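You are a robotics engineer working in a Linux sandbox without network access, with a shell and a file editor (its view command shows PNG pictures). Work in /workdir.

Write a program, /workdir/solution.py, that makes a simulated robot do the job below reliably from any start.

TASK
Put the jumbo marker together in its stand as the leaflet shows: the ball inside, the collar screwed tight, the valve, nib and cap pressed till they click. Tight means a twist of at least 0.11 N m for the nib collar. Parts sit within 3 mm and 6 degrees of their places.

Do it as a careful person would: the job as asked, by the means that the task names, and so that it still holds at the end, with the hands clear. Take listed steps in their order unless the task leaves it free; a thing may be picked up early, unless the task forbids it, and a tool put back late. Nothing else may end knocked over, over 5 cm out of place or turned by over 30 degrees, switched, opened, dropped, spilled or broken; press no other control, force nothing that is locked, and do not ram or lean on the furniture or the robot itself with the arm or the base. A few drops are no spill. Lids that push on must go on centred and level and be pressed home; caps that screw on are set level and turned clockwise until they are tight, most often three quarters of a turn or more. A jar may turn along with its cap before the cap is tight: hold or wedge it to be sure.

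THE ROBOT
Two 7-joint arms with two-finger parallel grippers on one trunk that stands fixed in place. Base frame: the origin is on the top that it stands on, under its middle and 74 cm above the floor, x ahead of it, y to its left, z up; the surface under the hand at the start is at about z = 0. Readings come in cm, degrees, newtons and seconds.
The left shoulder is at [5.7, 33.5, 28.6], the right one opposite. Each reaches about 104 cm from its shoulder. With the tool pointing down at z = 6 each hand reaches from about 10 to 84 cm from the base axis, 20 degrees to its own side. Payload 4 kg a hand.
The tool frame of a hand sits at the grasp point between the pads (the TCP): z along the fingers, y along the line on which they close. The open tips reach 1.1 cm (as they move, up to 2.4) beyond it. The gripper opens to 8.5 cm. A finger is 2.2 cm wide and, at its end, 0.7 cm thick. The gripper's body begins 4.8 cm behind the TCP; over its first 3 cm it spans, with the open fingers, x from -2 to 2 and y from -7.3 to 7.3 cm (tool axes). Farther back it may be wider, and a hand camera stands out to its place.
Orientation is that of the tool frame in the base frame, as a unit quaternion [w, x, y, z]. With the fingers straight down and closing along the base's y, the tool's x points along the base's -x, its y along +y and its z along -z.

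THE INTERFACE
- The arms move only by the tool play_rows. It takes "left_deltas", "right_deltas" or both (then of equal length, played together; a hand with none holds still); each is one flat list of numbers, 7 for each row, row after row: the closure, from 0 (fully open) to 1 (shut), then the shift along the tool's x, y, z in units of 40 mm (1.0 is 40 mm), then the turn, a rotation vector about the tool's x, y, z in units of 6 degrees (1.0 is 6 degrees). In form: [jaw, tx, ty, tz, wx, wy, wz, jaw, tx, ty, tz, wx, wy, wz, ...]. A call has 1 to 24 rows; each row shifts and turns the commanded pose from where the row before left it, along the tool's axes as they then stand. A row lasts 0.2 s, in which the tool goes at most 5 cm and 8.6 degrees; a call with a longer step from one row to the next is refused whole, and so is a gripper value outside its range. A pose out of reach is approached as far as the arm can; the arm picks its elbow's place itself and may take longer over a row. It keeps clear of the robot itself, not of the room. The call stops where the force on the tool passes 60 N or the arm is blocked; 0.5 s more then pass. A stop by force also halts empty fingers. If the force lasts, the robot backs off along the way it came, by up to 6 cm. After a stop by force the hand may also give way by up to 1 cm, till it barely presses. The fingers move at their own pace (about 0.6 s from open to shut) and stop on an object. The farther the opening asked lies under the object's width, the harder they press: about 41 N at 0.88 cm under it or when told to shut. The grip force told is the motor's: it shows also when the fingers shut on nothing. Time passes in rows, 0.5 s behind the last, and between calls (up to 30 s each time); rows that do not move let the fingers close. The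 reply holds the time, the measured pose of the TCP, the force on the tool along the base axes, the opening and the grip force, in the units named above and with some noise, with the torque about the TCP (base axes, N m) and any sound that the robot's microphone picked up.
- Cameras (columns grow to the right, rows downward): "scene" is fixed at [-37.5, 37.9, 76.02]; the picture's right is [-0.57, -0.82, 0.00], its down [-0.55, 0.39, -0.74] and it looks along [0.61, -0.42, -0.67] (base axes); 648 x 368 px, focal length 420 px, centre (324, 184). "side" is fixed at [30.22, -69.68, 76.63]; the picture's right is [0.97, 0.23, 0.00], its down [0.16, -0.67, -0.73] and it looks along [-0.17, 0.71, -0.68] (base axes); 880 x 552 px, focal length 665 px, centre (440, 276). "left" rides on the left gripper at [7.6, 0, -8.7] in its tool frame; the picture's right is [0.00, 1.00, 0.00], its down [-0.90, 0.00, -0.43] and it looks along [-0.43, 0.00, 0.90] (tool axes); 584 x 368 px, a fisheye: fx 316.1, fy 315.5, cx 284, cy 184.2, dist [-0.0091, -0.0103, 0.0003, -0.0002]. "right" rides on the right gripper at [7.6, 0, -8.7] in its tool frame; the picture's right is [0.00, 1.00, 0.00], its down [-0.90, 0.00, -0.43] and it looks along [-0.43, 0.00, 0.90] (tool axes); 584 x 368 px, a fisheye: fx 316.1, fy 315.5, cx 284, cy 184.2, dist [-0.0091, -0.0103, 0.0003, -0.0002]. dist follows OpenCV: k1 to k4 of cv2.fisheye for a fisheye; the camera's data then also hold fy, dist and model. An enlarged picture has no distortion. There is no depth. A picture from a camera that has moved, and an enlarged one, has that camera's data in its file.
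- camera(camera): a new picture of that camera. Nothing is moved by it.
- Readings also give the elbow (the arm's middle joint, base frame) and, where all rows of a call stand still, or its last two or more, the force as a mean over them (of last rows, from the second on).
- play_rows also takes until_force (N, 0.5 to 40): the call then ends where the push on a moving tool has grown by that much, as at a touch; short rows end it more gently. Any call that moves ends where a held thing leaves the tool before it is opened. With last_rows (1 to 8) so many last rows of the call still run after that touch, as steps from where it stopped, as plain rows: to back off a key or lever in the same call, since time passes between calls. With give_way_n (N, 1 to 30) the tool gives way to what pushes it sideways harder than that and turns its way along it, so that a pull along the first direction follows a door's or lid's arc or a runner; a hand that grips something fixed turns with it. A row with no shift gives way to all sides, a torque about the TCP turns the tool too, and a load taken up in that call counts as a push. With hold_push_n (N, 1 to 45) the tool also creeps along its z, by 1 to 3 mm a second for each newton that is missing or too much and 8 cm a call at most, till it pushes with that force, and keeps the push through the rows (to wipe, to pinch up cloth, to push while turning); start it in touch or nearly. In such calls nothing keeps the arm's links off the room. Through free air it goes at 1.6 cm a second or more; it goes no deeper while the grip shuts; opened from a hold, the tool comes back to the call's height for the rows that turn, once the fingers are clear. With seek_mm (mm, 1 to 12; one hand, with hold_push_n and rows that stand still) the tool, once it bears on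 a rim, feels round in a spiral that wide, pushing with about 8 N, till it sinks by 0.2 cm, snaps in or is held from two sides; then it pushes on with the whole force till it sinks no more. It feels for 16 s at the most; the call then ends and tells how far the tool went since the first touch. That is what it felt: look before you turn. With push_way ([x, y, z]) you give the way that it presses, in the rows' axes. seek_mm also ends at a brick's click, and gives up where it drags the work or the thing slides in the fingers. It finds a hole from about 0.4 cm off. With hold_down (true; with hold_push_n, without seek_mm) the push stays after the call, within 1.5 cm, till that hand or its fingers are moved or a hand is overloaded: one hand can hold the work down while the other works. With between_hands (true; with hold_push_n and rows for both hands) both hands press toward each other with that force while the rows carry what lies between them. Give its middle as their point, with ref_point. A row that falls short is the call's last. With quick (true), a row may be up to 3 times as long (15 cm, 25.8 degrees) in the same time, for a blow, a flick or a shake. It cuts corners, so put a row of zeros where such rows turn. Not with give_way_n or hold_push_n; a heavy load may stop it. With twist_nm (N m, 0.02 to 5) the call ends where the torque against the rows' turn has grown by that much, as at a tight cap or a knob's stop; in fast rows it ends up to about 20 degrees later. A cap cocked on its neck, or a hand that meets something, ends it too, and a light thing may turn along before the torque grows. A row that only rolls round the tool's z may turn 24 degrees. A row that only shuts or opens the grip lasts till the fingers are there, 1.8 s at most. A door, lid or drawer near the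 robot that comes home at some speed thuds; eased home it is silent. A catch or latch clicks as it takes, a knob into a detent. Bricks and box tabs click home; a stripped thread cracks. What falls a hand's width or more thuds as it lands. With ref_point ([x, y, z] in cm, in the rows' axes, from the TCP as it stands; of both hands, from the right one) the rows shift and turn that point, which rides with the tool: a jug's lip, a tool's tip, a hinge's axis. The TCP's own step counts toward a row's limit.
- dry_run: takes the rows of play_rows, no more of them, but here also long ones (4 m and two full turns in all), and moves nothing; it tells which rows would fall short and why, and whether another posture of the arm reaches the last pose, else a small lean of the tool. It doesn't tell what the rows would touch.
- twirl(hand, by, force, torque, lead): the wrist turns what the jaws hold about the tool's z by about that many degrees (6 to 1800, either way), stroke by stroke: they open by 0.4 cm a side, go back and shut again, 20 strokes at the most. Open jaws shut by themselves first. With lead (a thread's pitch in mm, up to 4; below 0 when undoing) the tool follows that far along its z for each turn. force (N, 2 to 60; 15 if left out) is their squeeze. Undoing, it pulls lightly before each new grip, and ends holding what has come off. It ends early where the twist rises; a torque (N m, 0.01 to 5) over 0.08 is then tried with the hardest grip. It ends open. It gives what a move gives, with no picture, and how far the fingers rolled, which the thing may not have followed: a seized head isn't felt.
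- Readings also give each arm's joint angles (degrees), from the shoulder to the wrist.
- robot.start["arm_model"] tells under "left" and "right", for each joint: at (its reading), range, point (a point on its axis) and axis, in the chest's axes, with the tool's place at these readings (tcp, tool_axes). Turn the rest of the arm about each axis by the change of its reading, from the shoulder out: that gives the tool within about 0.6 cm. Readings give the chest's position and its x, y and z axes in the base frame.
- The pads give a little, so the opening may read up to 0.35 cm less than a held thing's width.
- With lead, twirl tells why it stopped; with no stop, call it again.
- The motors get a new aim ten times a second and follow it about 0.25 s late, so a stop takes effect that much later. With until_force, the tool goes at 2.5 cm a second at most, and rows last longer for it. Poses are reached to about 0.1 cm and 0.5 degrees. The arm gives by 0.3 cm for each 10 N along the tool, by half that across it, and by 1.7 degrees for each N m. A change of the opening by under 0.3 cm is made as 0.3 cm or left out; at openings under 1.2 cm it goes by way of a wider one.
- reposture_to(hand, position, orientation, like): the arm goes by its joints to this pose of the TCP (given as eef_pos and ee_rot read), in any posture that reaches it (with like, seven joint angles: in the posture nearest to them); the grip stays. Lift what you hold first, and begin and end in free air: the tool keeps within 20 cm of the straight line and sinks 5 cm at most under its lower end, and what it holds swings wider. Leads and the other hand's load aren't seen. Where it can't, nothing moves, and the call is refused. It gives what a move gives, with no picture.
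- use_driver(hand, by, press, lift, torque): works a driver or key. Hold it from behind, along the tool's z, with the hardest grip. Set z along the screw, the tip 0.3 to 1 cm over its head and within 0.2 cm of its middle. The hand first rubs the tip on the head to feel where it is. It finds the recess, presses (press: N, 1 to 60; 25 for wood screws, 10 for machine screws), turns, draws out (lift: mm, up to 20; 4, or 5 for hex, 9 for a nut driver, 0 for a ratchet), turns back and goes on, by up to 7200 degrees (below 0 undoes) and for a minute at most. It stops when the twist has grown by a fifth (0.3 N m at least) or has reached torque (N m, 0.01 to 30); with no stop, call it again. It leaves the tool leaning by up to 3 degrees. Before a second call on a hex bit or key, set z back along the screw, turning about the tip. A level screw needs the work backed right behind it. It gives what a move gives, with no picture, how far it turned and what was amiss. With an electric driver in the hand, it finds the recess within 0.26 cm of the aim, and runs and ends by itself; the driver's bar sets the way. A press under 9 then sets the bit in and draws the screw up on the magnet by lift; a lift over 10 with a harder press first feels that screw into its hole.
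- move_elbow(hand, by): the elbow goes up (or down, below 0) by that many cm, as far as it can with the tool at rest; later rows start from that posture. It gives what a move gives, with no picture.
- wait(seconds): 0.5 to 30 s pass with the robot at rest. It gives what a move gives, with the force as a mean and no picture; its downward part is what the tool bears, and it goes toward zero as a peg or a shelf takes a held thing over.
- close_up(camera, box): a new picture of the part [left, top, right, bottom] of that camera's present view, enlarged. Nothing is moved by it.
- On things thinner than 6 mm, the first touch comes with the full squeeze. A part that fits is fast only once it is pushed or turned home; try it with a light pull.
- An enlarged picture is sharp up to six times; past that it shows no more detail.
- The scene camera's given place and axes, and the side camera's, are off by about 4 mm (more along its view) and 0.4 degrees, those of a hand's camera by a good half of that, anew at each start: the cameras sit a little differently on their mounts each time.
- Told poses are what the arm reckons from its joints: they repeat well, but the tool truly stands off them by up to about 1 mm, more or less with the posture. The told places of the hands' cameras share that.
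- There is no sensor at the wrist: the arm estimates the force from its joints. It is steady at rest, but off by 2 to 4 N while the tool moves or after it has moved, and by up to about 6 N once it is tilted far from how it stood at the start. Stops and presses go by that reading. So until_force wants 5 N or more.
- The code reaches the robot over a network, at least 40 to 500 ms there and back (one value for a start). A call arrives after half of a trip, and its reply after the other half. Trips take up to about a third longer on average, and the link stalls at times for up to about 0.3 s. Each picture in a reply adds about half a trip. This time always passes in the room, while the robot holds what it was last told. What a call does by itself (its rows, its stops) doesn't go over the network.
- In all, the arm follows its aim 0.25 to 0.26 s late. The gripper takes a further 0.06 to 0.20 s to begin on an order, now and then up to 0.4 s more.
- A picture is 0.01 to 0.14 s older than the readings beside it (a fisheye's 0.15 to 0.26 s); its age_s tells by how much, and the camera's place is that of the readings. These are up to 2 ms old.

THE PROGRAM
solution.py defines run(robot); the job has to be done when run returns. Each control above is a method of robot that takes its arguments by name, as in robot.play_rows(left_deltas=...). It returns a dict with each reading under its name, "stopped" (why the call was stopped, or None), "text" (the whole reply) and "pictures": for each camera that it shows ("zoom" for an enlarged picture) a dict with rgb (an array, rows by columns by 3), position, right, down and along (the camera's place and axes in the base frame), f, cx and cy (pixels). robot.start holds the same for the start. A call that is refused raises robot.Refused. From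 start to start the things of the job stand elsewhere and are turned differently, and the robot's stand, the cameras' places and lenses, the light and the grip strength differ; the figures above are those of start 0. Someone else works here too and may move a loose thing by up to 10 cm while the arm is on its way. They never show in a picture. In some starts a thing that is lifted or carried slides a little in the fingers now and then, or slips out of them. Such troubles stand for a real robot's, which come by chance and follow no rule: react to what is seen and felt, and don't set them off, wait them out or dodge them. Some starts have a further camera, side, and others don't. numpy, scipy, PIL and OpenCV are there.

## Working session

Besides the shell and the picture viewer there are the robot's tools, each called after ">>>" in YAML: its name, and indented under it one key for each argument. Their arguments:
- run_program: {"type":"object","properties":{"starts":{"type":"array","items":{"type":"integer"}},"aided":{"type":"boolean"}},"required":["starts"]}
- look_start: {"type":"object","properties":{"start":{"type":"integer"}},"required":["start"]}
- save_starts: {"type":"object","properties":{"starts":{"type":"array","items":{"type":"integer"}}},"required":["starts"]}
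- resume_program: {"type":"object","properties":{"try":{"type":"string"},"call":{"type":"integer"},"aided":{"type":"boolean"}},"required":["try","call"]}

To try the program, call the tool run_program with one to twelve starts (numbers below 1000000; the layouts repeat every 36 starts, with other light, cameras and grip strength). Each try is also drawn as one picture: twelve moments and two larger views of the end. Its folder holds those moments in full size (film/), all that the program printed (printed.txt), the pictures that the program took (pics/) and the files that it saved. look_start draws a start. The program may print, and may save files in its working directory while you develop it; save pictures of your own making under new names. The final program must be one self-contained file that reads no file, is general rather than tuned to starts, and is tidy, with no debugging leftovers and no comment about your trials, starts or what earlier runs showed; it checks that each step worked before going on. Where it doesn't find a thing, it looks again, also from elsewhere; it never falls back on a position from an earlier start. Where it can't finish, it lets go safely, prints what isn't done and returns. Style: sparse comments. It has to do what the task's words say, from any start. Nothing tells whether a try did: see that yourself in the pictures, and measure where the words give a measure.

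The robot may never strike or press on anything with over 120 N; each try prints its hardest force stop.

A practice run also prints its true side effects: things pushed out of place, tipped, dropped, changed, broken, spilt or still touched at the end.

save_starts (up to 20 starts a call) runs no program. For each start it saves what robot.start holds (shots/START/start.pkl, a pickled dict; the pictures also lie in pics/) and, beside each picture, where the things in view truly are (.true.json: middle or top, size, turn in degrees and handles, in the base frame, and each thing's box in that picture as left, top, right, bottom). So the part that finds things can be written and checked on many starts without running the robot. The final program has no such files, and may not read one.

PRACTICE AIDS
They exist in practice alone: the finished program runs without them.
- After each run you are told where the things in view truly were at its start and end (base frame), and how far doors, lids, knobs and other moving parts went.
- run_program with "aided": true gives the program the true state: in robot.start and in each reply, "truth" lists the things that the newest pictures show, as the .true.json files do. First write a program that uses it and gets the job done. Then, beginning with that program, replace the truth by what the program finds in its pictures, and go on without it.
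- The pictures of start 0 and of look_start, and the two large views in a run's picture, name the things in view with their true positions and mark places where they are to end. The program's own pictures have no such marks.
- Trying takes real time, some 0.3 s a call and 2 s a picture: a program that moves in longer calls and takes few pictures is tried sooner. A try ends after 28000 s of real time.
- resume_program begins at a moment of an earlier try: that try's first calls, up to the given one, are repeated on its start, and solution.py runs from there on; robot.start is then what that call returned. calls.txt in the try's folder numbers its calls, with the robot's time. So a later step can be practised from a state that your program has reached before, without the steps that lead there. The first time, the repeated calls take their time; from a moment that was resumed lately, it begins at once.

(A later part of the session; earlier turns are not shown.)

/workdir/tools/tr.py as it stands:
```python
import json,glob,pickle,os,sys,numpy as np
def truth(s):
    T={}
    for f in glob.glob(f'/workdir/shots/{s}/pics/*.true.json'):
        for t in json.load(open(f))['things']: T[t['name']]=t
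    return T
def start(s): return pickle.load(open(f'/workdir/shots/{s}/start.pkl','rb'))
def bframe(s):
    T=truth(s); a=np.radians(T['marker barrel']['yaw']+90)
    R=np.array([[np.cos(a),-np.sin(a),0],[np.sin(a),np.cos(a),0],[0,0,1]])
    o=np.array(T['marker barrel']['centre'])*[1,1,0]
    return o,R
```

```bash
cd /workdir; cat src/cell.py src/plan.py
```

```text
# ---------------------------------------------------------------- the robot in its room

BOARD_TOP, BLOCK_TOP, MOUTH = 1.2, 2.4, 13.0
SLABS = ((np.array([4.0, 0, 0]), (12.0, 24.0), BOARD_TOP), (np.array([2.0, 15.0, 0]), (7.5, 2.2), BLOCK_TOP))
SLAB_MARKS = np.vstack([rim_marks([middle + (i * half[0], j * half[1], top)
                                   for i, j in ((-1, -1), (1, -1), (1, 1), (-1, 1), (-1, -1))], sign)
                        for (middle, half, top), sign in zip(SLABS, (1, -1))])
LEAFLET_LEAN, LEAFLET_HALF = 36.07, (21.0, 16.4)
LEAFLET_MARKS = rim_marks([(7.1, 21, 9.7), (0, 21, 0), (0, -21, 0), (7.1, -21, 9.7)], 1)


class Room:
    """The furniture round the board. Its frame has the stand's usual place at the origin and x toward the window."""

    def __init__(self, views, earlier=None):
        start = ((earlier.board, (2, 2, 4), 0.7) if earlier else ((25, 0, 5), (22, 32, 80), 2.2))
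        self.board, self.score = placement(views, SLAB_MARKS, *start)
        self.origin, self.axes = flat(self.board), spin(UP, self.board[2])
        self.leaflet, self.leaflet_score = placement(
            views, LEAFLET_MARKS, [*self.place([23, 0, 0])[:2], self.board[2]], (15, 15, 14), 1.2)

    def place(self, local):
        return self.origin + np.asarray(local, float) @ self.axes.T

    def local(self, point):
        return (point - self.origin) @ self.axes

    def ground(self, points):
        at = self.local(points)
        height = np.zeros(at.shape[:-1])
        for middle, half, top in SLABS:
            height = np.where((abs(at - middle)[..., :2] < half).all(-1), top, height)
        return height

    def grid(self):
        xs, ys = np.arange(-32, 30, 0.25), np.arange(-52, 52, 0.25)
        return self.place(block_of(xs, ys, [1.6])).reshape(len(xs), len(ys), 3)

    def surfaces(self):
        found = Obstacles()
        found.box([0, 0, -10], np.eye(3), [300, 300, 10])
        for middle, half, top in SLABS:
            found.box(self.place(middle), self.axes, [*half, top])
        return found

    def furniture(self):
        found = Obstacles()
        found.box(self.place([63, 0, 0]), self.axes, [20, 300, 300])
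        found.box(self.place([35, -104, 0]), self.axes, [19, 50, 31], 1.5)
        found.box(self.place([35, -104, 0]), self.axes, [12, 48, 44], 1.5)
        found.box(self.place([0, 135, 0]), self.axes, [100, 50, 50])
        seen = self.leaflet_score > 0.25
        foot, yaw = (flat(self.leaflet), self.leaflet[2]) if seen else (self.place([18, 0, 0]), self.board[2])
        axes = spin(UP, yaw) @ spin([0, 1, 0], LEAFLET_LEAN)
        found.box(foot + axes @ [3, 0, LEAFLET_HALF[1]], axes, [3, LEAFLET_HALF[0] + 12 * (not seen), LEAFLET_HALF[1]], 1.0)
        return found


def mast():
    found = Obstacles()
    found.capsule([-1.4, 0, 10], [-15.7, 0, 72], 3.2)
    found.capsule([-14, 0, 84], [-11, 0, 84], 10)
    found.capsule([0, 0, 0], [0, 0, 4], 5.4)
    found.box([-1.5, 0, 8.8], np.eye(3), [9, 3, 1.5], 0.7)
    return found


class Cell:
    """The robot's calls, with what is known of its state."""

    def __init__(self, robot):
        self.robot, self.reading, self.heard = robot, robot.start, ""
        chest = np.array(robot.start["chest position"])
        self.arms = {h: Arm(robot.start["arm_model"][h], chest) for h in HANDS}
        self.aim = {h: self.pose(h) for h in HANDS}
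        self.closure = {h: 0.0 for h in HANDS}
        self.lens = {h: robot.start["pictures"][h] for h in HANDS}
        self.offset = {h: mount_error(View(self.lens[h]), *self.pose(h), self.gap(h)) for h in HANDS}
        self.rng = np.random.default_rng(0)

    def pose(self, hand):
        w, x, y, z = self.reading[hand + "_ee_rot"]
        return np.array(self.reading[hand + "_eef_pos"]), Rotation.from_quat([x, y, z, w]).as_matrix()

    def joints(self, hand):
        return np.radians(self.reading[hand + "_joint angles"])

    def gap(self, hand):
        return self.reading[hand + "_finger_gap"]

    def force(self, hand):
        return np.array(self.reading[hand + "_contact_force"])

    def call(self, name, **arguments):
        self.reading = getattr(self.robot, name)(**arguments)
        self.heard += "".join(line for line in self.reading["text"].splitlines() if line.startswith("heard"))
        return self.reading["stopped"]

    def play(self, hand, rows, **options):
        for i in range(0, len(rows), 24):
            self.closure[hand] = rows[i][0]
            stopped = self.call("play_rows", **{hand + "_deltas": [float(v) for v in np.ravel(rows[i:i + 24])]}, **options)
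            if stopped:
                return stopped

    def shift(self, hand, p, r=None, step=2.0, still=0, **options):
        """Moves the tool straight to a pose; tells why it was stopped, if it was."""
        p0, r0 = self.aim[hand]
        r = r0 if r is None else r
        turn = Rotation.from_matrix(r0.T @ r).as_rotvec()
        n = max(1, math.ceil(np.linalg.norm(p - p0) / step), math.ceil(math.degrees(np.linalg.norm(turn)) / 5))
        rows = [[self.closure[hand], *((p - p0) @ r0 @ Rotation.from_rotvec(turn * i / n).as_matrix() / n / 4),
                 *(np.degrees(turn) / n / 6)] for i in range(n)]
        stopped = self.play(hand, rows + [[self.closure[hand]] + [0] * 6] * still, **options)
        self.aim[hand] = self.pose(hand) if stopped else (np.array(p, float), r)
        return stopped

    def grip(self, hand, gap):
        self.play(hand, [[float(np.clip(1 - gap / FULL_GAP, 0, 1))] + [0] * 6])
        return self.gap(hand)

    def hop(self, hand, goal):
        """Goes to a posture close by; a hop that is refused is halved, and in the end made by rows."""
        start = self.joints(hand)
        p, r = (v[0] for v in self.arms[hand].forward(goal[None])[:2])
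        x, y, z, w = Rotation.from_matrix(r).as_quat().tolist()
        try:
            stopped = self.call("reposture_to", hand=hand, position=p.tolist(), orientation=[w, x, y, z],
                                like=np.degrees(goal).tolist())
        except self.robot.Refused:
            if math.degrees(abs(goal - start).max()) < 12:
                return not self.shift(hand, p, r)
            return self.hop(hand, (start + goal) / 2) and self.hop(hand, goal)
        self.aim[hand] = self.pose(hand) if stopped else (p, r)
        return not stopped

    def follow(self, hand, postures):
        for goal in postures:
            start = self.joints(hand)
            hops = math.ceil(math.degrees(abs((goal - start) * [1, 1, 1, 1, 0.8, 0.8, 0.4]).max()) / 40)
            if not all(self.hop(hand, q) for q in np.linspace(start, goal, hops + 1)[1:]):
                return False
        return True

    def body(self, hand, q=None):
        """An arm as an obstacle to the other."""
        arm, found = self.arms[hand], Obstacles()
        p, r, points, _ = (v[0] for v in arm.forward((self.joints(hand) if q is None else q)[None]))
        found.capsule(points[1], points[3], 6.8)
        found.capsule(points[3], points[5], 6.3)
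        found.capsule(points[5], p - r[:, 2] * 13, 5.0)
        found.box(p + r @ [0, 0, -7.5], r, [2, 7, 4], 1.0)
        found.box(p + r @ [0, 0, -0.5], r, [1.1, 1.4 + self.gap(hand) / 2, 3], 1.0)
        found.box(p + r @ [2, 0, -12.3], r, [7.6, 4.0, 4], 1.0)
        return found

    def column(self, hand):
        arm, found = self.arms[hand], Obstacles()
        found.capsule(arm.foot, arm.shoulder, 5.2)
        found.capsule(arm.shoulder, arm.shoulder, 7.4)
        return found

    def fingers(self, hand):
        p, r = self.pose(hand)
        return [p + piece @ r.T for piece in finger_pieces(self.gap(hand))]

    def view(self, hand, picture):
        view = View(picture, self.offset[hand])
        for h in HANDS:
            view.hide(self.fingers(h), 0.06 if h == hand else 0.25)
        return view

    def look(self, hand):
        return self.view(hand, self.robot.camera(camera=hand)["pictures"][hand])

    def close_up(self, hand, point, radius):
        p, r = self.pose(hand)
        along = r @ unit(LENS_WAY)
        whole = View({**self.lens[hand], "position": p + r @ LENS, "right": r[:, 1], "along": along,
                      "down": np.cross(along, r[:, 1])}, self.offset[hand])
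        half = radius * whole.scale(point)
        middle = np.clip(whole.project(point), 12, whole.size - 12)
        box = [*np.maximum(middle - half, 0), *np.minimum(middle + half, whole.size)]
        return self.view(hand, self.robot.close_up(camera=hand, box=[int(v) for v in box])["pictures"]["zoom"])


# ---------------------------------------------------------------- grips and viewpoints

class Part:
    """How a part lies, how it is held and where it goes. Heights on the part count from its lower end."""

    def __init__(self, name, shape, width, piece=None, lowest=0.0, placed=0.0, seat=0.0, sunk=0.0):
        self.name, self.shape, self.width, self.piece, self.lowest = name, shape, width, piece, lowest
        self.placed, self.seat, self.showing = placed, seat, shape.above(sunk)

    def spheres(self, pose):
        found = []
        for profile in self.shape.profiles:
            (low, _), (high, _), radius = profile[0], profile[-1], max(r for _, r in profile)
            inset = min(0.6 * radius, (high - low) / 2)
            found += [(*pose.at(h), radius) for h in np.linspace(low + inset, high - inset, int((high - low) / radius) + 1)]
        return np.array(found)

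    def obstacle(self, pose):
        found = Obstacles()
        for profile in self.shape.profiles:
            found.cylinder(pose.at(profile[0][0]), pose.at(profile[-1][0]), max(r for _, r in profile))
        return found


BALL_PART = Part("ball", BALL, 1.2)
BARREL_PART = Part("barrel", BARREL, 2.62, seat=6.5)
PARTS = (Part("valve", VALVE, 1.19, piece=(2.4, 3.35), lowest=2.6, placed=10.93, seat=10.8, sunk=2.2),
         Part("collar", COLLAR, 2.16, piece=(1.7, 3.65), lowest=1.9, placed=12.7, seat=11.8),
         Part("nib", NIB, 1.19, piece=(0.1, 3.0), lowest=1.6, placed=14.38, seat=14.25, sunk=1.55),
         Part("cap", CAP, 2.8, piece=(0.0, 4.7), lowest=1.6, placed=13.66, seat=13.5))


def grips(part, pose):
    """Tool poses with the pads on the part's sides: cost, pitch toward its lower end, place, axes."""
    found, along = [], np.arange(*part.piece, 0.05)
    down = frame(pose.axis, -UP + [1e-3, 0, 0])[:, 0]
    for roll in range(-180, 180, 20) if abs(pose.axis[2]) > 0.6 else (0, -6, 6, -12, 12, -20, 20, -30, 30):
        inward = spin(pose.axis, roll) @ down
        for pitch in (0, -10, 10, -20, 20, 30, 40, 50, 60, 75, 90):
            c, s = math.cos(math.radians(pitch)), math.sin(math.radians(pitch))
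            z, x = c * inward - s * pose.axis, c * pose.axis + s * inward
            if z[2] > -0.45:
                continue
            for depth in (0.0, 0.15, 0.3, 0.45, 0.6, 0.8, 1.0, 1.25, 1.6):
                for higher in (0.0, 0.5, 1.0):
                    h = part.lowest + higher + 1.1 * c + max(depth * s, 0) + max(-s, 0) * 0.8
                    inside = np.minimum(1.1 - abs((along - h) * c), depth + (along - h) * s)
                    hold = np.clip((inside - 0.1) / 0.4, 0, 1).sum() * 0.05
                    if hold > 0.35:
                        cost = 1.2 / hold + abs(roll) * 0.04 * (1 - abs(pose.axis[2])) + 2.5 * (1 + z[2]) + 0.3 * higher
                        p = pose.at(h) + z * (depth - tip_reach(part.width))
                        found += [(cost - 0.3 * min(depth, 1) + 0.3 * (k < 0), pitch, p, frame(z, k * x)) for k in (1, -1)]
    return found


def upright(held, azimuth, foot):
    """The tool pose, coming from that azimuth, at which a held part stands on foot."""
    across = [0, 0, 1] if abs(held.axis[2]) < 0.9 else [1, 0, 0]
    r = spin(UP, azimuth) @ frame(UP, [-1, 0, 0]) @ frame(held.axis, across).T
    return foot - r @ held.foot, r


def viewpoint(target, way, distance, back, lift=12.0):
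    """The tool pose whose camera looks along way at a target, seen lift degrees off the middle, away from the fingers."""
    r = frame(way, back) @ frame(spin([0, 1, 0], lift) @ unit(LENS_WAY), [1, 0, 0]).T
    return target - unit(way) * distance - r @ LENS, r
```

```bash
cd /workdir; cat src/job.py src/dbg.py; cat tools/mk.sh tools/replay.py tools/lib.py
```

```text
# ---------------------------------------------------------------- getting about and seeing things

class Bench:
    """What is where, and how a hand gets to a pose or a view among it."""

    def __init__(self, robot):
        self.cell = Cell(robot)
        self.room = Room([View(picture) for picture in robot.start["pictures"].values()])
        self.centre, self.built = self.room.origin, [BARREL_PART]
        self.top = MOUTH
        self.loose, self.load = {}, {hand: None for hand in HANDS}
        self.busy = set()

    def marker(self):
        found = Obstacles()
        found.cylinder(self.centre, self.centre + UP * 2.9, 4.15)
        found.cylinder(self.centre, self.centre + UP * 5.2, 2.3)
        return found

    def fixtures(self, without=()):
        found = Obstacles(self.room.surfaces(), self.room.furniture(), mast(), self.marker(),
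                          *[part.obstacle(pose) for part, pose in self.loose.items() if part not in without])
        if BARREL_PART not in without:
            found.cylinder(self.centre, self.centre + UP * self.top, 1.45)
        return found

    def space(self, hand, gap=None, without=(), more=(), alone=False):
        cell, spheres = self.cell, []
        gap = cell.gap(hand) if gap is None else gap
        if self.load[hand]:
            part, held = self.load[hand]
            spheres = [part.spheres(held)]
        elif gap > 6 and not without:
            spheres = [[0, y, z, 1.9] for y in (-2.5, 0, 2.5) for z in (0.2, -2.5)]
        other = [] if alone else [cell.body(OTHER[hand])]
        obstacles = Obstacles(self.fixtures(without), cell.column(OTHER[hand]), *other, *more)
        return Space(cell.arms[hand], obstacles, np.vstack([hand_spheres(gap), *spheres]))

    def travel(self, hand, goals, room=0.5, more=()):
        """Takes a hand to the best of some goals; the other arm makes way unless it is busy."""
        cell, other = self.cell, OTHER[hand]
        idle = other not in self.busy
        for goal in self.space(hand, more=more, alone=idle).ranked(goals, cell.joints(hand), room)[:4]:
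            if idle:
                self.make_way(other, np.linspace(cell.joints(hand), goal.posture, 6))
            space = self.space(hand)
            if space.clearance(goal.posture[None])[0] < min(room, 0.3):
                continue
            path = space.route(cell.joints(hand), goal.posture, cell.rng)
            if path:
                arrived = cell.follow(hand, path)
                say('travel', hand, goal.p, goal.r[:, 2], np.degrees(goal.posture).round(), goal.cost, len(path), arrived)
                self.check_load(hand)
                if not arrived:
                    raise Trouble(f"the {hand} arm was stopped on its way")
                return goal
        raise Trouble(f"the {hand} arm finds no way")

    def make_way(self, hand, postures):
        """Parks a hand if it is near the other arm in any of these postures."""
        cell = self.cell
        bodies = [cell.body(OTHER[hand], q) for q in postures]
        near = Space(cell.arms[hand], Obstacles(*bodies), hand_spheres(cell.gap(hand)))
        links, radii, spheres = near.arm.spheres(cell.joints(hand)[None], near.tool_spheres)
        if near.obstacles.clearance(links[0], radii) < 3 or near.obstacles.clearance(spheres[0], near.tool_spheres[:, 3]) < 5:
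            self.park(hand, Obstacles(*bodies))

    def park(self, hand, shunned=Obstacles()):
        side, goals = np.sign(self.cell.arms[hand].foot[1]), []
        for azimuth in range(-20, 101, 20):
            p = self.cell.arms[hand].foot + heading(side * azimuth) * 30 + UP * 40
            away = min(np.linalg.norm(flat(p) - self.centre), 45) + 2 * min(shunned.distance(p + UP * 10), 25)
            goals += [Goal(p, frame(-UP, heading(yaw)), -0.1 * away) for yaw in range(0, 360, 60)]
        busy, self.busy = self.busy, set(HANDS)
        try:
            self.travel(hand, goals, 4.0, [shunned])
        finally:
            self.busy = busy

    def check_load(self, hand):
        if self.load[hand] and self.cell.gap(hand) < self.load[hand][0].width - 0.55:
            part, self.load[hand] = self.load[hand][0], None
            raise Trouble(f"the {part.name} slipped out of the fingers")

    def screens(self):
        """What may stand in a line of sight."""
        found = Obstacles(self.room.furniture(), mast(), self.marker(), *map(self.cell.column, HANDS))
        found.cylinder(self.centre, self.centre + UP * self.top, 1.45)
        return found

    def crown(self):
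        """The highest piece of the marker that is wide enough to go by, and its pose."""
        part = [part for part in self.built if part.name != "nib"][-1]
        return part.showing, Pose(self.centre + UP * part.seat, UP)

    def find_marker(self, views):
        shape, pose = self.crown()
        x, y, _ = np.eye(3)
        barrel = slid(views, BARREL, Pose(self.centre + UP * BARREL_PART.seat, UP), lattice(x, y, 12, 0.25))
        views = [self.cell.close_up(hand, flat(barrel.foot) + UP * (self.top - 2), 5) for hand in HANDS]
        pose = slid(views, shape, Pose(flat(barrel.foot) + UP * pose.foot[2], UP), lattice(x, y, 0.8))
        pose = fit(views, shape, pose, tied(shape, pose, np.eye(3), [1, 1, 0.1], [0.2, 0.2, 0.2]))
        say('marker', barrel.foot, barrel.score, pose.foot, pose.score, tru('barrel'))
        for v in views: snap('marker', v, [(shape, pose)])
        if pose.score < 0.3:
            raise Trouble("the marker is not to be seen")
        self.centre = flat(pose.foot)

    def find_part(self, part, views):
        """Looks for a loose part in both hands' views from above."""
        shape, screens, grid, tried = part.shape, self.screens(), self.room.grid(), []
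        for view in views.values():
            for spot in [spot for spot in spots(view, shape, grid)[:25] if screens.passing(spot, view.at) > 0][:6]:
                spot = spot + (view.at - spot) * (self.room.ground(spot) + shape.radius - spot[2]) / (view.at - spot)[2]
                tried.append(best_of(slid([view], shape, shape.posed(spot, axis), lattice(*np.eye(3)[:2], 1.2, 0.2))
                                     for axis in [*map(heading, range(0, 360, 20)), UP, -UP]))
        seen = []
        for rough in sorted(tried, key=lambda pose: -pose.score):
            near = shape.middle(rough)
            if len(seen) < 3 and all(np.linalg.norm(near - spot) > 3 for spot in seen):
                seen.append(near)
                close = [self.cell.close_up(hand, near, 4.5) for hand, view in views.items()
                         if screens.passing(near, view.at) > 0.8 and view.shows(near, 2.5)]
                if close:
                    pose = locate(close, shape, near, 1.4)
                    say('survey', part.name, len(close), rough.score, shape.middle(pose), pose.axis, pose.score, tru(part.name))
                    for v in close: snap('s_' + part.name, v, [(shape, pose)])
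                    if pose.score > 0.45:
                        return pose

    def survey(self, parts, sides=(14, -14), ahead=1):
        """Looks the table over with both hands, for the board, the marker and these loose parts."""
        cell, goals = self.cell, {}
        for hand, side in zip(HANDS, sides):
            cell.grip(hand, FULL_GAP)
            goals[hand] = [Goal(*viewpoint(self.room.place([ahead, side, 0]), -UP, 42, heading(self.room.board[2] + a + b)),
                                0.03 * abs(b)) for a in (0, 180) for b in (0, -15, 15, -30, 30, -50, 50)]
        try:
            for hand in sorted(HANDS, key=lambda hand: -abs(self.room.local(cell.pose(hand)[0])[1])):
                self.travel(hand, goals[hand])
                self.busy.add(hand)
        finally:
            self.busy.clear()
        views = {hand: cell.look(hand) for hand in HANDS}
        for v in views.values(): snap('survey', v)
        self.room = Room(list(views.values()), self.room)
        self.find_marker(list(views.values()))
        for part in parts:
            self.loose.pop(part, None)
            pose = self.find_part(part, views)
            if pose:
                self.loose[part] = pose

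    def nearer_hands(self, point):
        def awkward(hand):
            distance = np.linalg.norm(flat(point) - self.cell.arms[hand].foot)
            return distance + 8 * max(0, 13 - distance)
        return sorted(HANDS, key=awkward)

    def look_at(self, hand, point, ways, distance=21):
        """Takes a hand's camera to a view of a point; ways are directions of sight with their costs."""
        screens, goals = self.screens(), []
        for way, cost in ways:
            cost += 2 * max(0, 2 - screens.passing(point - way * 2.5, point - way * distance))
            goals += [Goal(*viewpoint(point, way, distance, back, lift), cost + 0.01 * abs(lift - 12))
                      for back in unit(np.cross(way, frame(way)[:, 0]) @ turns(way, np.radians(np.arange(0, 360, 45))))
                      for lift in (12, -12)]
        self.cell.grip(hand, FULL_GAP)
        self.travel(hand, goals, 1.0)

    def inspect(self, hand, part):
        """Two close views across a lying part, which settle its pose and that of its neighbours."""
        near = {other: other.shape.middle(pose) for other, pose in self.loose.items()}
        near = {other: spot for other, spot in near.items() if np.linalg.norm(spot - near[part]) < 8 and other.piece}
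        views, used = {other: [] for other in near}, []
        for _ in range(2):
            ways = [heading(a, -e) for e in (72, 60, 45) for a in range(0, 360, 15)] + [-UP]
            self.look_at(hand, near[part], [(way, 6 * abs(way @ self.loose[part].axis) + 3 * abs(way[2] + 0.95))
                                            for way in ways if all(angle_between(way, u) > 28 for u in used)])
            for other, spot in near.items():
                views[other].append(self.cell.close_up(hand, spot, 3.8))
            used.append(near[part] - views[part][-1].at)
        for other in near.keys() - {part}:
            pose = self.loose[other]
            pose = fit(views[other], other.shape, pose, tied(other.shape, pose, np.eye(3), [0.3] * 3, [8] * 3))
            say('  neighbour', other.name, other.shape.middle(pose), pose.axis, pose.score)
            if pose.score > 0.5:
                self.loose[other] = pose
        pose = locate(views[part], part.shape, near[part], 1.0)
        say('inspect', part.name, part.shape.middle(pose), pose.axis, pose.score, way_round(views[part], part.shape, pose), 'was', pose.axis @ self.loose[part].axis, tru(part.name))
        for v in views[part]: snap('i_' + part.name, v, [(part.shape, pose)])
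        if pose.score > 0.5:
            self.loose[part] = pose


def run(robot):
    b = Bench(robot)
    b.survey(PARTS)
    for part in PARTS:
        if part in b.loose:
            try: b.inspect(b.nearer_hands(b.loose[part].foot)[0], part)
            except Trouble as e: say('TROUBLE', e)
    pickle.dump(dict(board=b.room.board, leaflet=b.room.leaflet, centre=b.centre, loose={p.name: (q.foot, q.axis) for p, q in b.loose.items()}), open(OUT + '/layout.pkl', 'wb'))


# ================= dev only
import pickle, time, os, traceback
np.set_printoptions(precision=2,suppress=True,linewidth=170)
TRUTH={}; LOG=[]; OUT=globals().get('OUT','.'); RESUME=globals().get('RESUME'); SPY=[None]
NAMES={'valve':'pump valve','collar':'nib collar','nib':'felt nib','cap':'jumbo cap','ball':'mixing ball','barrel':'marker barrel'}
LOGFILE=open('log.txt','w') if OUT=='.' else None
def say(*a): print(*[round(float(x),2) if isinstance(x,(float,np.floating)) else x for x in a],flush=True,file=LOGFILE)
def pack(r):
    r=dict(r); r['pictures']={k:{**p,'rgb':cv2.imencode('.png',p['rgb'])[1].tobytes()} for k,p in (r.get('pictures') or {}).items()}; return r
def unpack(r):
    r=dict(r); r['pictures']={k:{**p,'rgb':cv2.imdecode(np.frombuffer(p['rgb'],np.uint8),1)} for k,p in r['pictures'].items()}; return r
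def records(folder):
    out=[]
    with open(folder+'/record.pkl','rb') as f:
        while True:
            try: out.append(pickle.load(f))
            except EOFError: return out
class Spy:
    def __init__(s,robot,tape=None,save=True):
        s.r=robot; s.Refused=robot.Refused; s.n=0; s.tape=list(tape or []); s.f=open('record.pkl','wb') if save else None; s.t0=time.time(); SPY[0]=s
        s.start=unpack(s.tape.pop(0)[2]) if tape else robot.start; s.keep('start',{},s.start)
    def keep(s,name,k,r):
        if s.f: pickle.dump((name,k,r if isinstance(r,str) else pack(r)),s.f); s.f.flush()
        if not isinstance(r,str):
            for t in r.get('truth',[]) or []: TRUTH[t['name']]=t
    def __getattr__(s,name):
        def f(**k):
            s.n+=1
            try:
                if s.tape:
                    n0,k0,r=s.tape.pop(0)
                    if n0!=name or k0.get('hand')!=k.get('hand') or k0.get('camera')!=k.get('camera'): raise SystemExit('tape differs at %d: %s for %s'%(s.n,name,n0))
                    if isinstance(r,str): raise s.Refused(r)
                    r=unpack(r); k=k0
                else: r=getattr(s.r,name)(**k)
            except s.Refused as e:
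                s.keep(name,k,str(e)); say('#%d'%s.n,name,'REFUSED',e); raise
            s.keep(name,k,r)
            if 'time_s' in r and name not in('camera',):
                h=k.get('hand') or ('left' if 'left_deltas' in k else 'right')
                ex=[l for l in r['text'].split('\n') if not l.startswith(('left_','right_','time_s','chest','left joints','right joints','truth'))]
                if name!='reposture_to' or ex:
                    say('  #%d'%s.n,name[:4],h[0],'t',r['time_s'],r[h+'_eef_pos'],'F',r[h+'_contact_force'],'gap',r[h+'_finger_gap'],r[h+'_grip_force'],{a:b for a,b in k.items() if 'deltas' not in a and name!='reposture_to'} or '',[e[:150] for e in ex] or '')
            return r
        return f
def snap(name,view,items=()):
    im=view.rgb.copy(); im[view.hidden>0]=im[view.hidden>0]*0.8+np.array([0,25,0])
    for shape,pose in items:
        P,N=outline(view,shape.placed(pose.foot,pose.axis),7)
        for u in view.project(P): cv2.circle(im,(int(u[0]*8),int(u[1]*8)),8,(255,0,0),-1,cv2.LINE_AA,3)
    LOG.append(name); cv2.imwrite(OUT+'/v%03d_%03d_%s.jpg'%(len(LOG),SPY[0].n if SPY[0] else 0,name),im[...,::-1],[cv2.IMWRITE_JPEG_QUALITY,90])
def tru(n):
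    t=TRUTH.get(NAMES[n]); return (n,t['centre'],'tilt',t['tilt']) if t else ''
plain_run=run
def run(robot):
    spy=Spy(robot,records(RESUME[0])[:RESUME[1]+1] if RESUME else None)
    try: plain_run(spy)
    finally: say('calls',spy.n,'real',round(time.time()-spy.t0),'cpu',round(time.process_time()))
#!/bin/bash
# mk.sh [extra dev files]: builds the development solution.py
cd /workdir; cat src/kin.py src/vis.py src/cell.py src/plan.py src/job.py "$@" src/dbg.py > solution.py; python3 -m py_compile solution.py
# replay.py RUN [calls]: runs the present solution.py on a recorded try, offline
import sys,os,glob,shutil
folder=glob.glob('/workdir/runs/%s*'%sys.argv[1])[0]; out='/tmp/rp'; shutil.rmtree(out,ignore_errors=True); os.makedirs(out)
G={'OUT':out,'__name__':'sol'}; exec(compile(open('/workdir/solution.py').read(),'/workdir/solution.py','exec'),G)
class Fake:
    class Refused(Exception): pass
    def __getattr__(s,n): raise SystemExit('tape ended at '+n)
tape=G['records'](folder)
if len(sys.argv)>2: tape=tape[:int(sys.argv[2])+1]
G['plain_run'](G['Spy'](Fake(),tape,False))
import sys,glob,os; sys.path.insert(0,'/workdir/tools')
OUT='/tmp/rp'; os.makedirs(OUT,exist_ok=True)
exec(compile(open('/workdir/solution.py').read(),'/workdir/solution.py','exec'))
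from tr import truth,start,bframe
class Fake:
    class Refused(Exception): pass
    def __getattr__(s,n): raise SystemExit('tape ended at '+n)
def draw(view,items,size=380):
    im=view.rgb.copy(); im[view.hidden>0]=im[view.hidden>0]*0.6+np.array([0,80,0])
    for shape,pose in items:
        P,N=outline(view,shape.placed(pose.foot,pose.axis),5)
        for u in view.project(P): cv2.circle(im,(int(u[0]*8),int(u[1]*8)),7,(255,0,0),-1,cv2.LINE_AA,3)
    return cv2.resize(im,(size,int(size*im.shape[0]/im.shape[1])),interpolation=cv2.INTER_AREA)
def sheet(ims,n,out='/tmp/a.png'):
    w=max(i.shape[1] for i in ims); h=max(i.shape[0] for i in ims); W=np.zeros((h*((len(ims)+n-1)//n),w*n,3),np.uint8)
    for k,i in enumerate(ims): W[h*(k//n):h*(k//n)+i.shape[0],w*(k%n):w*(k%n)+i.shape[1]]=i
    cv2.imwrite(out,W[...,::-1])
```

View /workdir/start0/pics/000_side.png

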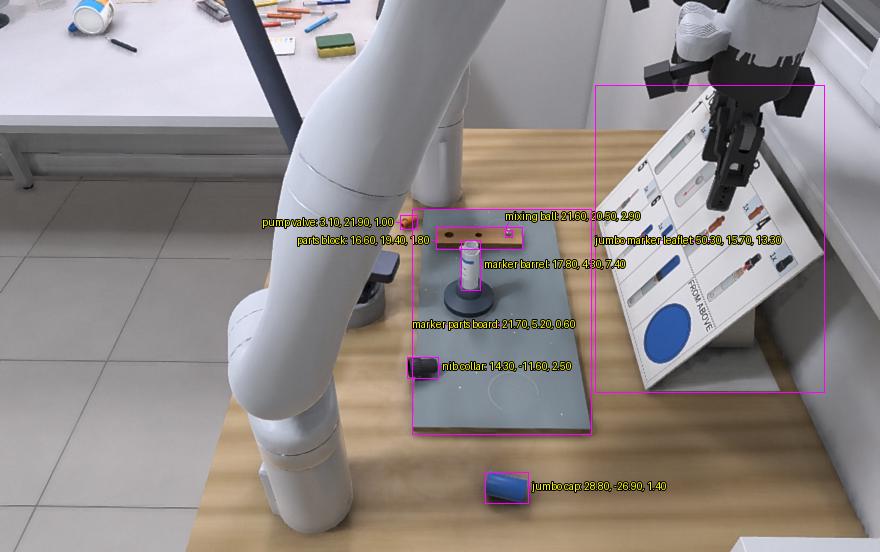

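```bash
cd /workdir; ls old runs; cat tools/tr.py; ls runs/024_start108; cat runs/024_start108/log.txt | head -60; cat runs/024_start115/log.txt | tail -20; cat runs/024_start115/printed.txt | tail -20
```

```text
old:
base0.py
dev.py
e1.py
e2.py
e3.py
e4.py
x0.py
x1.py
x1_collar.py

runs:
003_start2
004_start2
005_start2
006_start13
007_start2
008_start2
009_start2
010_start2
011_start2
012_start2
013_start2
014_start2
015_start2
016_start2
017_start2
018_start2
019_start2
020_start2
021_start2
022_start0
022_start13
022_start14
022_start25
022_start27
022_start28
022_start30
022_start32
022_start5
022_start7
022_start8
022_start9
023_start25
023_start5
024_start108
024_start109
024_start110
024_start111
024_start112
024_start113
024_start114
024_start115
024_start116
024_start117
024_start118
024_start119
import json,glob,pickle,os,sys,numpy as np
def truth(s):
    T={}
    for f in glob.glob(f'/workdir/shots/{s}/pics/*.true.json'):
        for t in json.load(open(f))['things']: T[t['name']]=t
    return T
def start(s): return pickle.load(open(f'/workdir/shots/{s}/start.pkl','rb'))
def bframe(s):
    T=truth(s); a=np.radians(T['marker barrel']['yaw']+90)
    R=np.array([[np.cos(a),-np.sin(a),0],[np.sin(a),np.cos(a),0],[0,0,1]])
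    o=np.array(T['marker barrel']['centre'])*[1,1,0]
    return o,R
calls.txt
film
film.png
layout.pkl
pics
printed.txt
record.pkl
solution.py
v001_007_survey.jpg
v002_007_survey.jpg
v003_009_marker.jpg
v004_009_marker.jpg
v005_011_s_valve.jpg
v006_011_s_valve.jpg
v007_013_s_collar.jpg
v008_013_s_collar.jpg
v009_015_s_nib.jpg
v010_015_s_nib.jpg
v011_017_s_cap.jpg
v012_017_s_cap.jpg
v013_028_i_valve.jpg
v014_028_i_valve.jpg
v015_035_i_collar.jpg
v016_035_i_collar.jpg
v017_047_i_nib.jpg
v018_047_i_nib.jpg
v019_058_i_cap.jpg
v020_058_i_cap.jpg
    try: plain_run(spy)
         ~~~~~~~~~^^^^^
  File "solution.py", line 1105, in run
    b.survey(PARTS)
    ~~~~~~~~^^^^^^^
  File "solution.py", line 1047, in survey
    self.travel(hand, goals[hand])
    ~~~~~~~~~~~^^^^^^^^^^^^^^^^^^^
  File "solution.py", line 952, in travel
    self.make_way(other, np.linspace(cell.joints(hand), goal.posture, 6))
    ~~~~~~~~~~~~~^^^^^^^^^^^^^^^^^^^^^^^^^^^^^^^^^^^^^^^^^^^^^^^^^^^^^^^^
  File "solution.py", line 973, in make_way
    self.park(hand, Obstacles(*bodies))
    ~~~~~~~~~^^^^^^^^^^^^^^^^^^^^^^^^^^
  File "solution.py", line 983, in park
    self.travel(hand, goals, 4.0, [shunned])
    ~~~~~~~~~~~^^^^^^^^^^^^^^^^^^^^^^^^^^^^^
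  File "solution.py", line 964, in travel
    raise Trouble(f"the {hand} arm finds no way")
<run_path>.Trouble: the left arm finds no waycat: runs/024_start108/log.txt: No such file or directory
cat: runs/024_start115/log.txt: No such file or directory
```

```bash
cd /workdir; wc -l old/*.py; cat old/base0.py; cat old/x1.py
```

```text
   63 old/base0.py
   97 old/dev.py
   21 old/e1.py
   14 old/e2.py
   17 old/e3.py
    9 old/e4.py
   87 old/x0.py
   27 old/x1.py
   12 old/x1_collar.py
  347 total
import math, pickle
import numpy as np, cv2
from scipy.spatial.transform import Rotation as Rot
from PIL import Image
np.set_printoptions(precision=2,suppress=True,linewidth=160)
def unit(v):
    v=np.asarray(v,float); return v/np.linalg.norm(v)
def q2R(q): return Rot.from_quat([q[1],q[2],q[3],q[0]]).as_matrix()
def R2q(R):
    x,y,z,w=Rot.from_matrix(R).as_quat(); return [float(w),float(x),float(y),float(z)]
def frame(z,x):
    z=unit(z); x=np.asarray(x,float); x=unit(x-z*(x@z)); return np.column_stack([x,np.cross(z,x),z])
def az(a,el=0):
    a=math.radians(a); el=math.radians(el); return np.array([math.cos(a)*math.cos(el),math.sin(a)*math.cos(el),math.sin(el)])
class B:
    def __init__(s,robot):
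        s.r=robot; s.last=robot.start; s.jaw={'left':0,'right':0}; s.n=0; s.truth={}
        s.note(robot.start)
    def note(s,r):
        if 'left_eef_pos' in r: s.last=r
        for t in r.get('truth',[]) or []: s.truth[t['name']]=t
        return r
    def pose(s,h): return np.array(s.last[h+'_eef_pos']),q2R(s.last[h+'_ee_rot'])
    def rows(s,h,p,R,jaw=None,step=4.0,turn=7.0):
        p0,R0=s.pose(h)
        if R is None: R=R0
        jaw=s.jaw[h] if jaw is None else jaw
        rv=Rot.from_matrix(R0.T@R).as_rotvec()
        n=max(1,math.ceil(np.linalg.norm(p-p0)/step),math.ceil(np.degrees(np.linalg.norm(rv))/turn))
        out=[]
        for i in range(n):
            Ri=R0@Rot.from_rotvec(rv*i/n).as_matrix()
            out.append([jaw,*(Ri.T@(p-p0)/n/4),*(np.degrees(rv)/n/6)])
        return out
    def play(s,h,rows,**k):
        for i in range(0,len(rows),24):
            r=s.note(s.r.play_rows(**{h+'_deltas':[float(v) for x in rows[i:i+24] for v in x]},**k))
            s.jaw[h]=rows[-1][0]
            if r['stopped']: break
        return r
    def go(s,h,p,R=None,jaw=None,step=4.0,turn=7.0,**k):
        p=np.array(p,float)
        r=s.play(h,s.rows(h,p,R,jaw,step,turn),**k); s.show(h,r,'go',p); return r
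    def show(s,h,r,tag='',p=None):
        print(tag,h,'t',r['time_s'],'pos',r[h+'_eef_pos'],'err',None if p is None else np.array(r[h+'_eef_pos'])-p,'F',r[h+'_contact_force'],'M',r[h+'_moment'],'gap',r[h+'_finger_gap'],r[h+'_grip_force'],'q',r[h+'_joint angles'],'STOP' if r['stopped'] else '',r['stopped'] or '')
        ex=[l for l in r['text'].split('\n') if not l.startswith(('left_','right_','time_s','chest'))]
        if ex: print('   >>',ex)
    def grip(s,h,j):
        r=s.play(h,[[j,0,0,0,0,0,0]]); s.show(h,r,'grip'); return r
    def pic(s,c): return s.note(s.r.camera(camera=c))['pictures'][c]
    def project(s,pc,P):
        P=np.asarray(P,float)-pc['position']; x,y,z=P@pc['right'],P@pc['down'],P@pc['along']
        if pc.get('model')=='fisheye':
            r=np.hypot(x,y); t=np.arctan2(r,z); k=pc['dist']; td=t*(1+k[0]*t**2+k[1]*t**4+k[2]*t**6+k[3]*t**8)
            return np.stack([pc['cx']+pc['f']*td*x/r,pc['cy']+pc['fy']*td*y/r],-1)
        return np.stack([pc['cx']+pc['f']*x/z,pc['cy']+pc['f']*y/z],-1)
    def zoom(s,c,P,rad,pc=None):
        pc=pc or s.pic(c)
        u=s.project(pc,P); w=rad*pc['f']/np.linalg.norm(np.asarray(P)-pc['position'])
        H,W=pc['rgb'].shape[:2]
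        box=[int(max(0,u[0]-w)),int(max(0,u[1]-w)),int(min(W,u[0]+w)),int(min(H,u[1]+w))]
        try: return s.note(s.r.close_up(camera=c,box=box))['pictures']['zoom']
        except s.r.Refused as e: print('zoom refused',box,e)
START=2
def press(x,c,h,top,k,name,limit=50):
    o=np.array([18.75,-0.1,0]); c.grip(h,0)
    x.travel(h,[(o+UP*(top+2.4+4),frame(-UP,heading(a)),0) for a in range(0,360,30)])
    c.shift(h,o+UP*(top+2.4+0.4),step=1,still=2)
    for i in range(22):
        c.shift(h,c.aim[h][0]-UP*0.2+flat(o-c.pose(h)[0])*0.7,still=2); say('    tip',c.pose(h)[0][2]-2.4,tru(name))
        if i%5==0: snap('push',c.close_up(k,o+UP*top,4),[])
        if c.force(h)[2]>limit or 'snap' in c.reading['text'] or 'click' in c.reading['text']: break
    c.shift(h,o+UP*(top+2.4+4)); snap('push',c.close_up(k,o+UP*top,4),[])
def steps(x,c):
    h='right'; x.top=17.9; o=np.array([18.75,-0.1,0]); k='left'
    held=Pose([-3.26,0.02,2.57],[0.94,0,-0.35]); c.closure[h]=1
    f0=c.force(h)[2]
    for i in range(19):
        c.shift(h,c.aim[h][0]-UP*(0.7 if i<3 else 0.2),still=2); say('    foot',held.moved(*c.pose(h)).foot,tru('cap'))
        if i%4==0: snap('push',c.close_up('left',o+UP*16,4),[])
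        if c.force(h)[2]>f0+10: break
    c.grip(h,4); snap('push',c.close_up('left',o+UP*16,4),[]); say(tru('cap'),tru('barrel'))
    p,R=c.aim[h]; c.shift(h,p-R[:,2]*4); top=TRUTH['jumbo cap']['centre'][2]+2.46; x.top=top; assert top>16
    press(x,c,h,top,k,'cap')
    say(tru('cap'),tru('nib'),tru('collar'))
    x.park('right'); h='left'; b=np.array(TRUTH['mixing ball']['centre']); c.grip(h,FULL_GAP)
    x.travel(h,[(*view_pose(b,-UP,24,heading(a),20),0) for a in range(0,360,30)]); snap('ball',c.close_up(h,b,2.5),[])
    c.grip(h,2.6); p,R=x.travel(h,[(b+UP*(2.4-0.35+4),frame(-UP,heading(a)),0) for a in range(0,360,30)])
    c.shift(h,p-UP*4,step=1); c.grip(h,0.6); c.shift(h,p+UP*3); snap('ball',c.close_up(h,p+UP*1,2.5),[]); say(tru('ball'))
    c.grip(h,0); c.shift(h,p+UP*1); say(tru('ball')); c.shift(h,p-UP*3.9,step=1); c.grip(h,2.6); c.shift(h,p);  say(tru('ball'))
```

```bash
cd /workdir; grep -v '^  #' runs/024_start108/printed.txt | cut -c1-220 | head -50; python3 - <<'E'
import pickle,glob,numpy as np
np.set_printoptions(precision=1,suppress=True,linewidth=200)
for f in sorted(glob.glob('runs/024_*/layout.pkl')):
    d=pickle.load(open(f,'rb')); print(f[5:17],d['board'],{k:(v[0],np.round(v[1],2).tolist()) for k,v in d['loose'].items()})
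E
```

```text
travel left [21.27 19.4  31.77] [-0.23 -0.05 -0.97] [ 29.  -7.   0. 112.  -9.  85. 141.] 0.99 1 True
travel right [27.26 -7.95 31.77] [-0.23 -0.05 -0.97] [ 43.  12.  -0.  93.  -7.  87. 150.] 0.49 1 True
marker [17.8   4.36  6.5 ] 0.71 [17.84  4.37  6.51] 0.77 
survey valve 2 0.78 [ 3.06 21.92  1.05] [-0.39 -0.91  0.12] 0.81 0.4 
survey collar 2 0.8 [ 14.33 -11.53   2.59] [ 0.88  0.45 -0.16] 0.81 0.41 
survey nib 2 0.87 [15.64 15.64  1.9 ] [-0.99  0.14  0.01] 0.91 0.71 
survey cap 2 0.87 [ 28.95 -26.8    1.31] [-1.    0.03  0.01] 0.83 0.6 
travel right [ 34.18 -43.27  40.  ] [-0. -0. -1.] [-21.  -2.  -0.  91.  -0.  91. 140.] -8.9 1 True
travel left [ 6.48 21.4   9.89] [-0.65  0.43 -0.62] [ 17.  54. -47. 129.  13.  59. 152.] 1.64 1 True
travel left [-7.28 22.18  7.19] [ 0.76 -0.19 -0.62] [  12.  -51. -147.  121.    2.   58.  157.] 2.81 1 True
inspect valve [ 3.13 21.95  1.21] [-0.4  -0.91  0.11] 0.95 0.58 was 1.0 
travel right [ 18.13 -11.81  14.01] [-0.16 -0.14 -0.98] [ 28.  20. -35. 125.   9.  51.  65.] 1.25 1 True
travel right [ 22.38 -13.19  11.38] [-0.48  0.15 -0.86] [ -5.  36. -43. 122.  -1.  49. 144.] 0.97 1 True
inspect collar [ 14.28 -11.6    2.59] [ 0.88  0.44 -0.15] 0.93 0.56 was 1.0 
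travel left [19.43 11.85 12.67] [-0.16  0.16 -0.97] [ 16.  29. -52. 124.  22.  53. 142.] 1.46 3 True
travel left [18.01 13.52 13.5 ] [-0.04  0.34 -0.94] [ 43.  23. -30. 124.  18.  57.  50.] 1.78 2 True
inspect nib [15.67 15.68  1.73] [-0.99  0.14  0.  ] 0.94 0.72 was 1.0 
travel right [ 32.74 -26.52  12.72] [-0.16  0.14 -0.98] [-47.  62. -94. 124.  53.  73. 154.] 1.48 1 True
travel left [28.97 52.27 40.  ] [-0. -0. -1.] [-41.  -2.  -1.  91.  -0.  91.  40.] -8.47 1 True
travel right [ 28.95 -18.37   9.89] [-0.   -0.52 -0.85] [ 10.  62. -75. 116.  56.  94. 155.] 1.04 1 True
inspect cap [ 28.8  -26.8    1.43] [-1.    0.02  0.  ] 0.98 0.92 was 1.0 
............................................................................................................................................................................................................................
calls 58 real 124 cpu 10
024_start108 [17.9  4.4 12.6] {'valve': (array([ 3.8, 23.5,  1. ]), [-0.4, -0.91, 0.11]), 'collar': (array([ 12.5, -12.5,   2.9]), [0.88, 0.44, -0.15]), 'nib': (array([17.5, 15.4,  1.7]), [-0.99, 0.14, 0.0]), 'cap': (array([ 31.3, -26.9,   1.4]), [-1.0, 0.02, 0.0])}
024_start109 [20.   1.5 -3.8] {'valve': (array([23.1, 21.3,  2.1]), [0.99, -0.05, 0.12]), 'collar': (array([  7.7, -13.8,   1.5]), [0.74, 0.67, -0.04]), 'nib': (array([17.1, 24.2,  1.6]), [-0.6, 0.8, 0.0]), 'cap': (array([ 20.4, -20.1,   2.5]), [0.96, -0.28, 0.0])}
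024_start110 [18.7 -0.1 -7.9] {'valve': (array([17.7, -7. ,  2.1]), [0.91, -0.39, 0.12]), 'collar': (array([ 15.3, -16.7,   2.9]), [-0.94, -0.31, -0.15]), 'nib': (array([24.6, -1.8,  2. ]), [0.04, -1.0, -0.0]), 'cap': (array([ 18.5, -11.6,   2.8]), [0.89, -0.45, 0.0])}
024_start111 [15.3  1.   5.1] {'valve': (array([24.2, -8.4,  1.9]), [-0.87, -0.48, 0.12]), 'collar': (array([15. , -8.6,  2.9]), [0.29, 0.95, -0.16]), 'nib': (array([21.5, -6.7,  1.8]), [0.56, 0.83, 0.0]), 'cap': (array([ 29.6, -19.2,   2.6]), [-0.53, -0.85, -0.01])}
024_start112 [21.2  7.4 -3.6] {'valve': (array([15.4, -4.1,  2. ]), [-0.5, 0.86, 0.12]), 'collar': (array([20.2, 14.9,  2.9]), [0.99, -0.04, -0.16]), 'nib': (array([20.3, -0.9,  1.9]), [-0.75, -0.66, 0.0]), 'cap': (array([ 25.4, -12. ,   2.6]), [-0.75, -0.66, 0.0])}
024_start113 [18.4 -0.4  2.2] {'valve': (array([24.3,  4.6,  2.1]), [-0.01, 0.99, 0.11]), 'collar': (array([ 24.8, -26.9,   1.6]), [-0.98, -0.14, -0.15]), 'nib': (array([  6.8, -15.1,   0.5]), [-0.41, 0.91, 0.01]), 'cap': (array([18.2,  5.7,  2.6]), [0.99, 0.15, 0.0])}
024_start114 [ 16.7  -1.  -31.5] {'valve': (array([24.4, 22.9,  0.8]), [0.85, 0.51, 0.12]), 'collar': (array([12. , -6.8,  2.9]), [-0.42, -0.9, -0.15]), 'nib': (array([18.4, 14.6,  1.8]), [0.28, 0.96, -0.0]), 'cap': (array([ 13.5, -22.8,   2.8]), [-0.72, -0.7, -0.01])}
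024_start116 [18.  -1.8 -7.3] {'valve': (array([11.2, 20.1,  0.9]), [-0.22, -0.97, 0.11]), 'collar': (array([23.5, -8.7,  2.7]), [-0.95, -0.26, -0.17]), 'nib': (array([23.6, 24.1,  0.5]), [-0.27, -0.83, 0.5]), 'cap': (array([ 12.4, -16. ,   2.6]), [0.74, 0.68, 0.0])}
024_start117 [ 22.8   0.4 -12.8] {'valve': (array([22.9, 27. ,  0.4]), [0.0, -0.73, 0.68]), 'collar': (array([ 15.1, -19.6,   3. ]), [-0.95, -0.26, -0.17]), 'nib': (array([15.1, 21.2,  0.8]), [-0.21, -0.98, -0.0]), 'cap': (array([ 27.3, -14.3,   2.7]), [-0.69, 0.72, -0.0])}
024_start118 [ 18.8  -3.2 -10.3] {'valve': (array([20.6, 20.6,  1.9]), [0.53, -0.84, 0.12]), 'collar': (array([ 15.4, -26.1,   2.7]), [-0.01, 0.99, -0.16]), 'nib': (array([10.2, 12.5,  0.5]), [0.25, 0.97, -0.0]), 'cap': (array([ 15.2, -12.8,   2.6]), [0.9, 0.45, -0.0])}
024_start119 [21.2  4.8 -0.4] {'valve': (array([22.5, 25.9,  1.8]), [-0.65, -0.75, 0.12]), 'collar': (array([ 28.6, -16.3,   2.8]), [-0.89, 0.43, -0.15]), 'nib': (array([15.9, 23.6,  1.6]), [-0.77, -0.64, -0.0]), 'cap': (array([23.7, -6.8,  2.5]), [0.44, 0.9, 0.0])}
```

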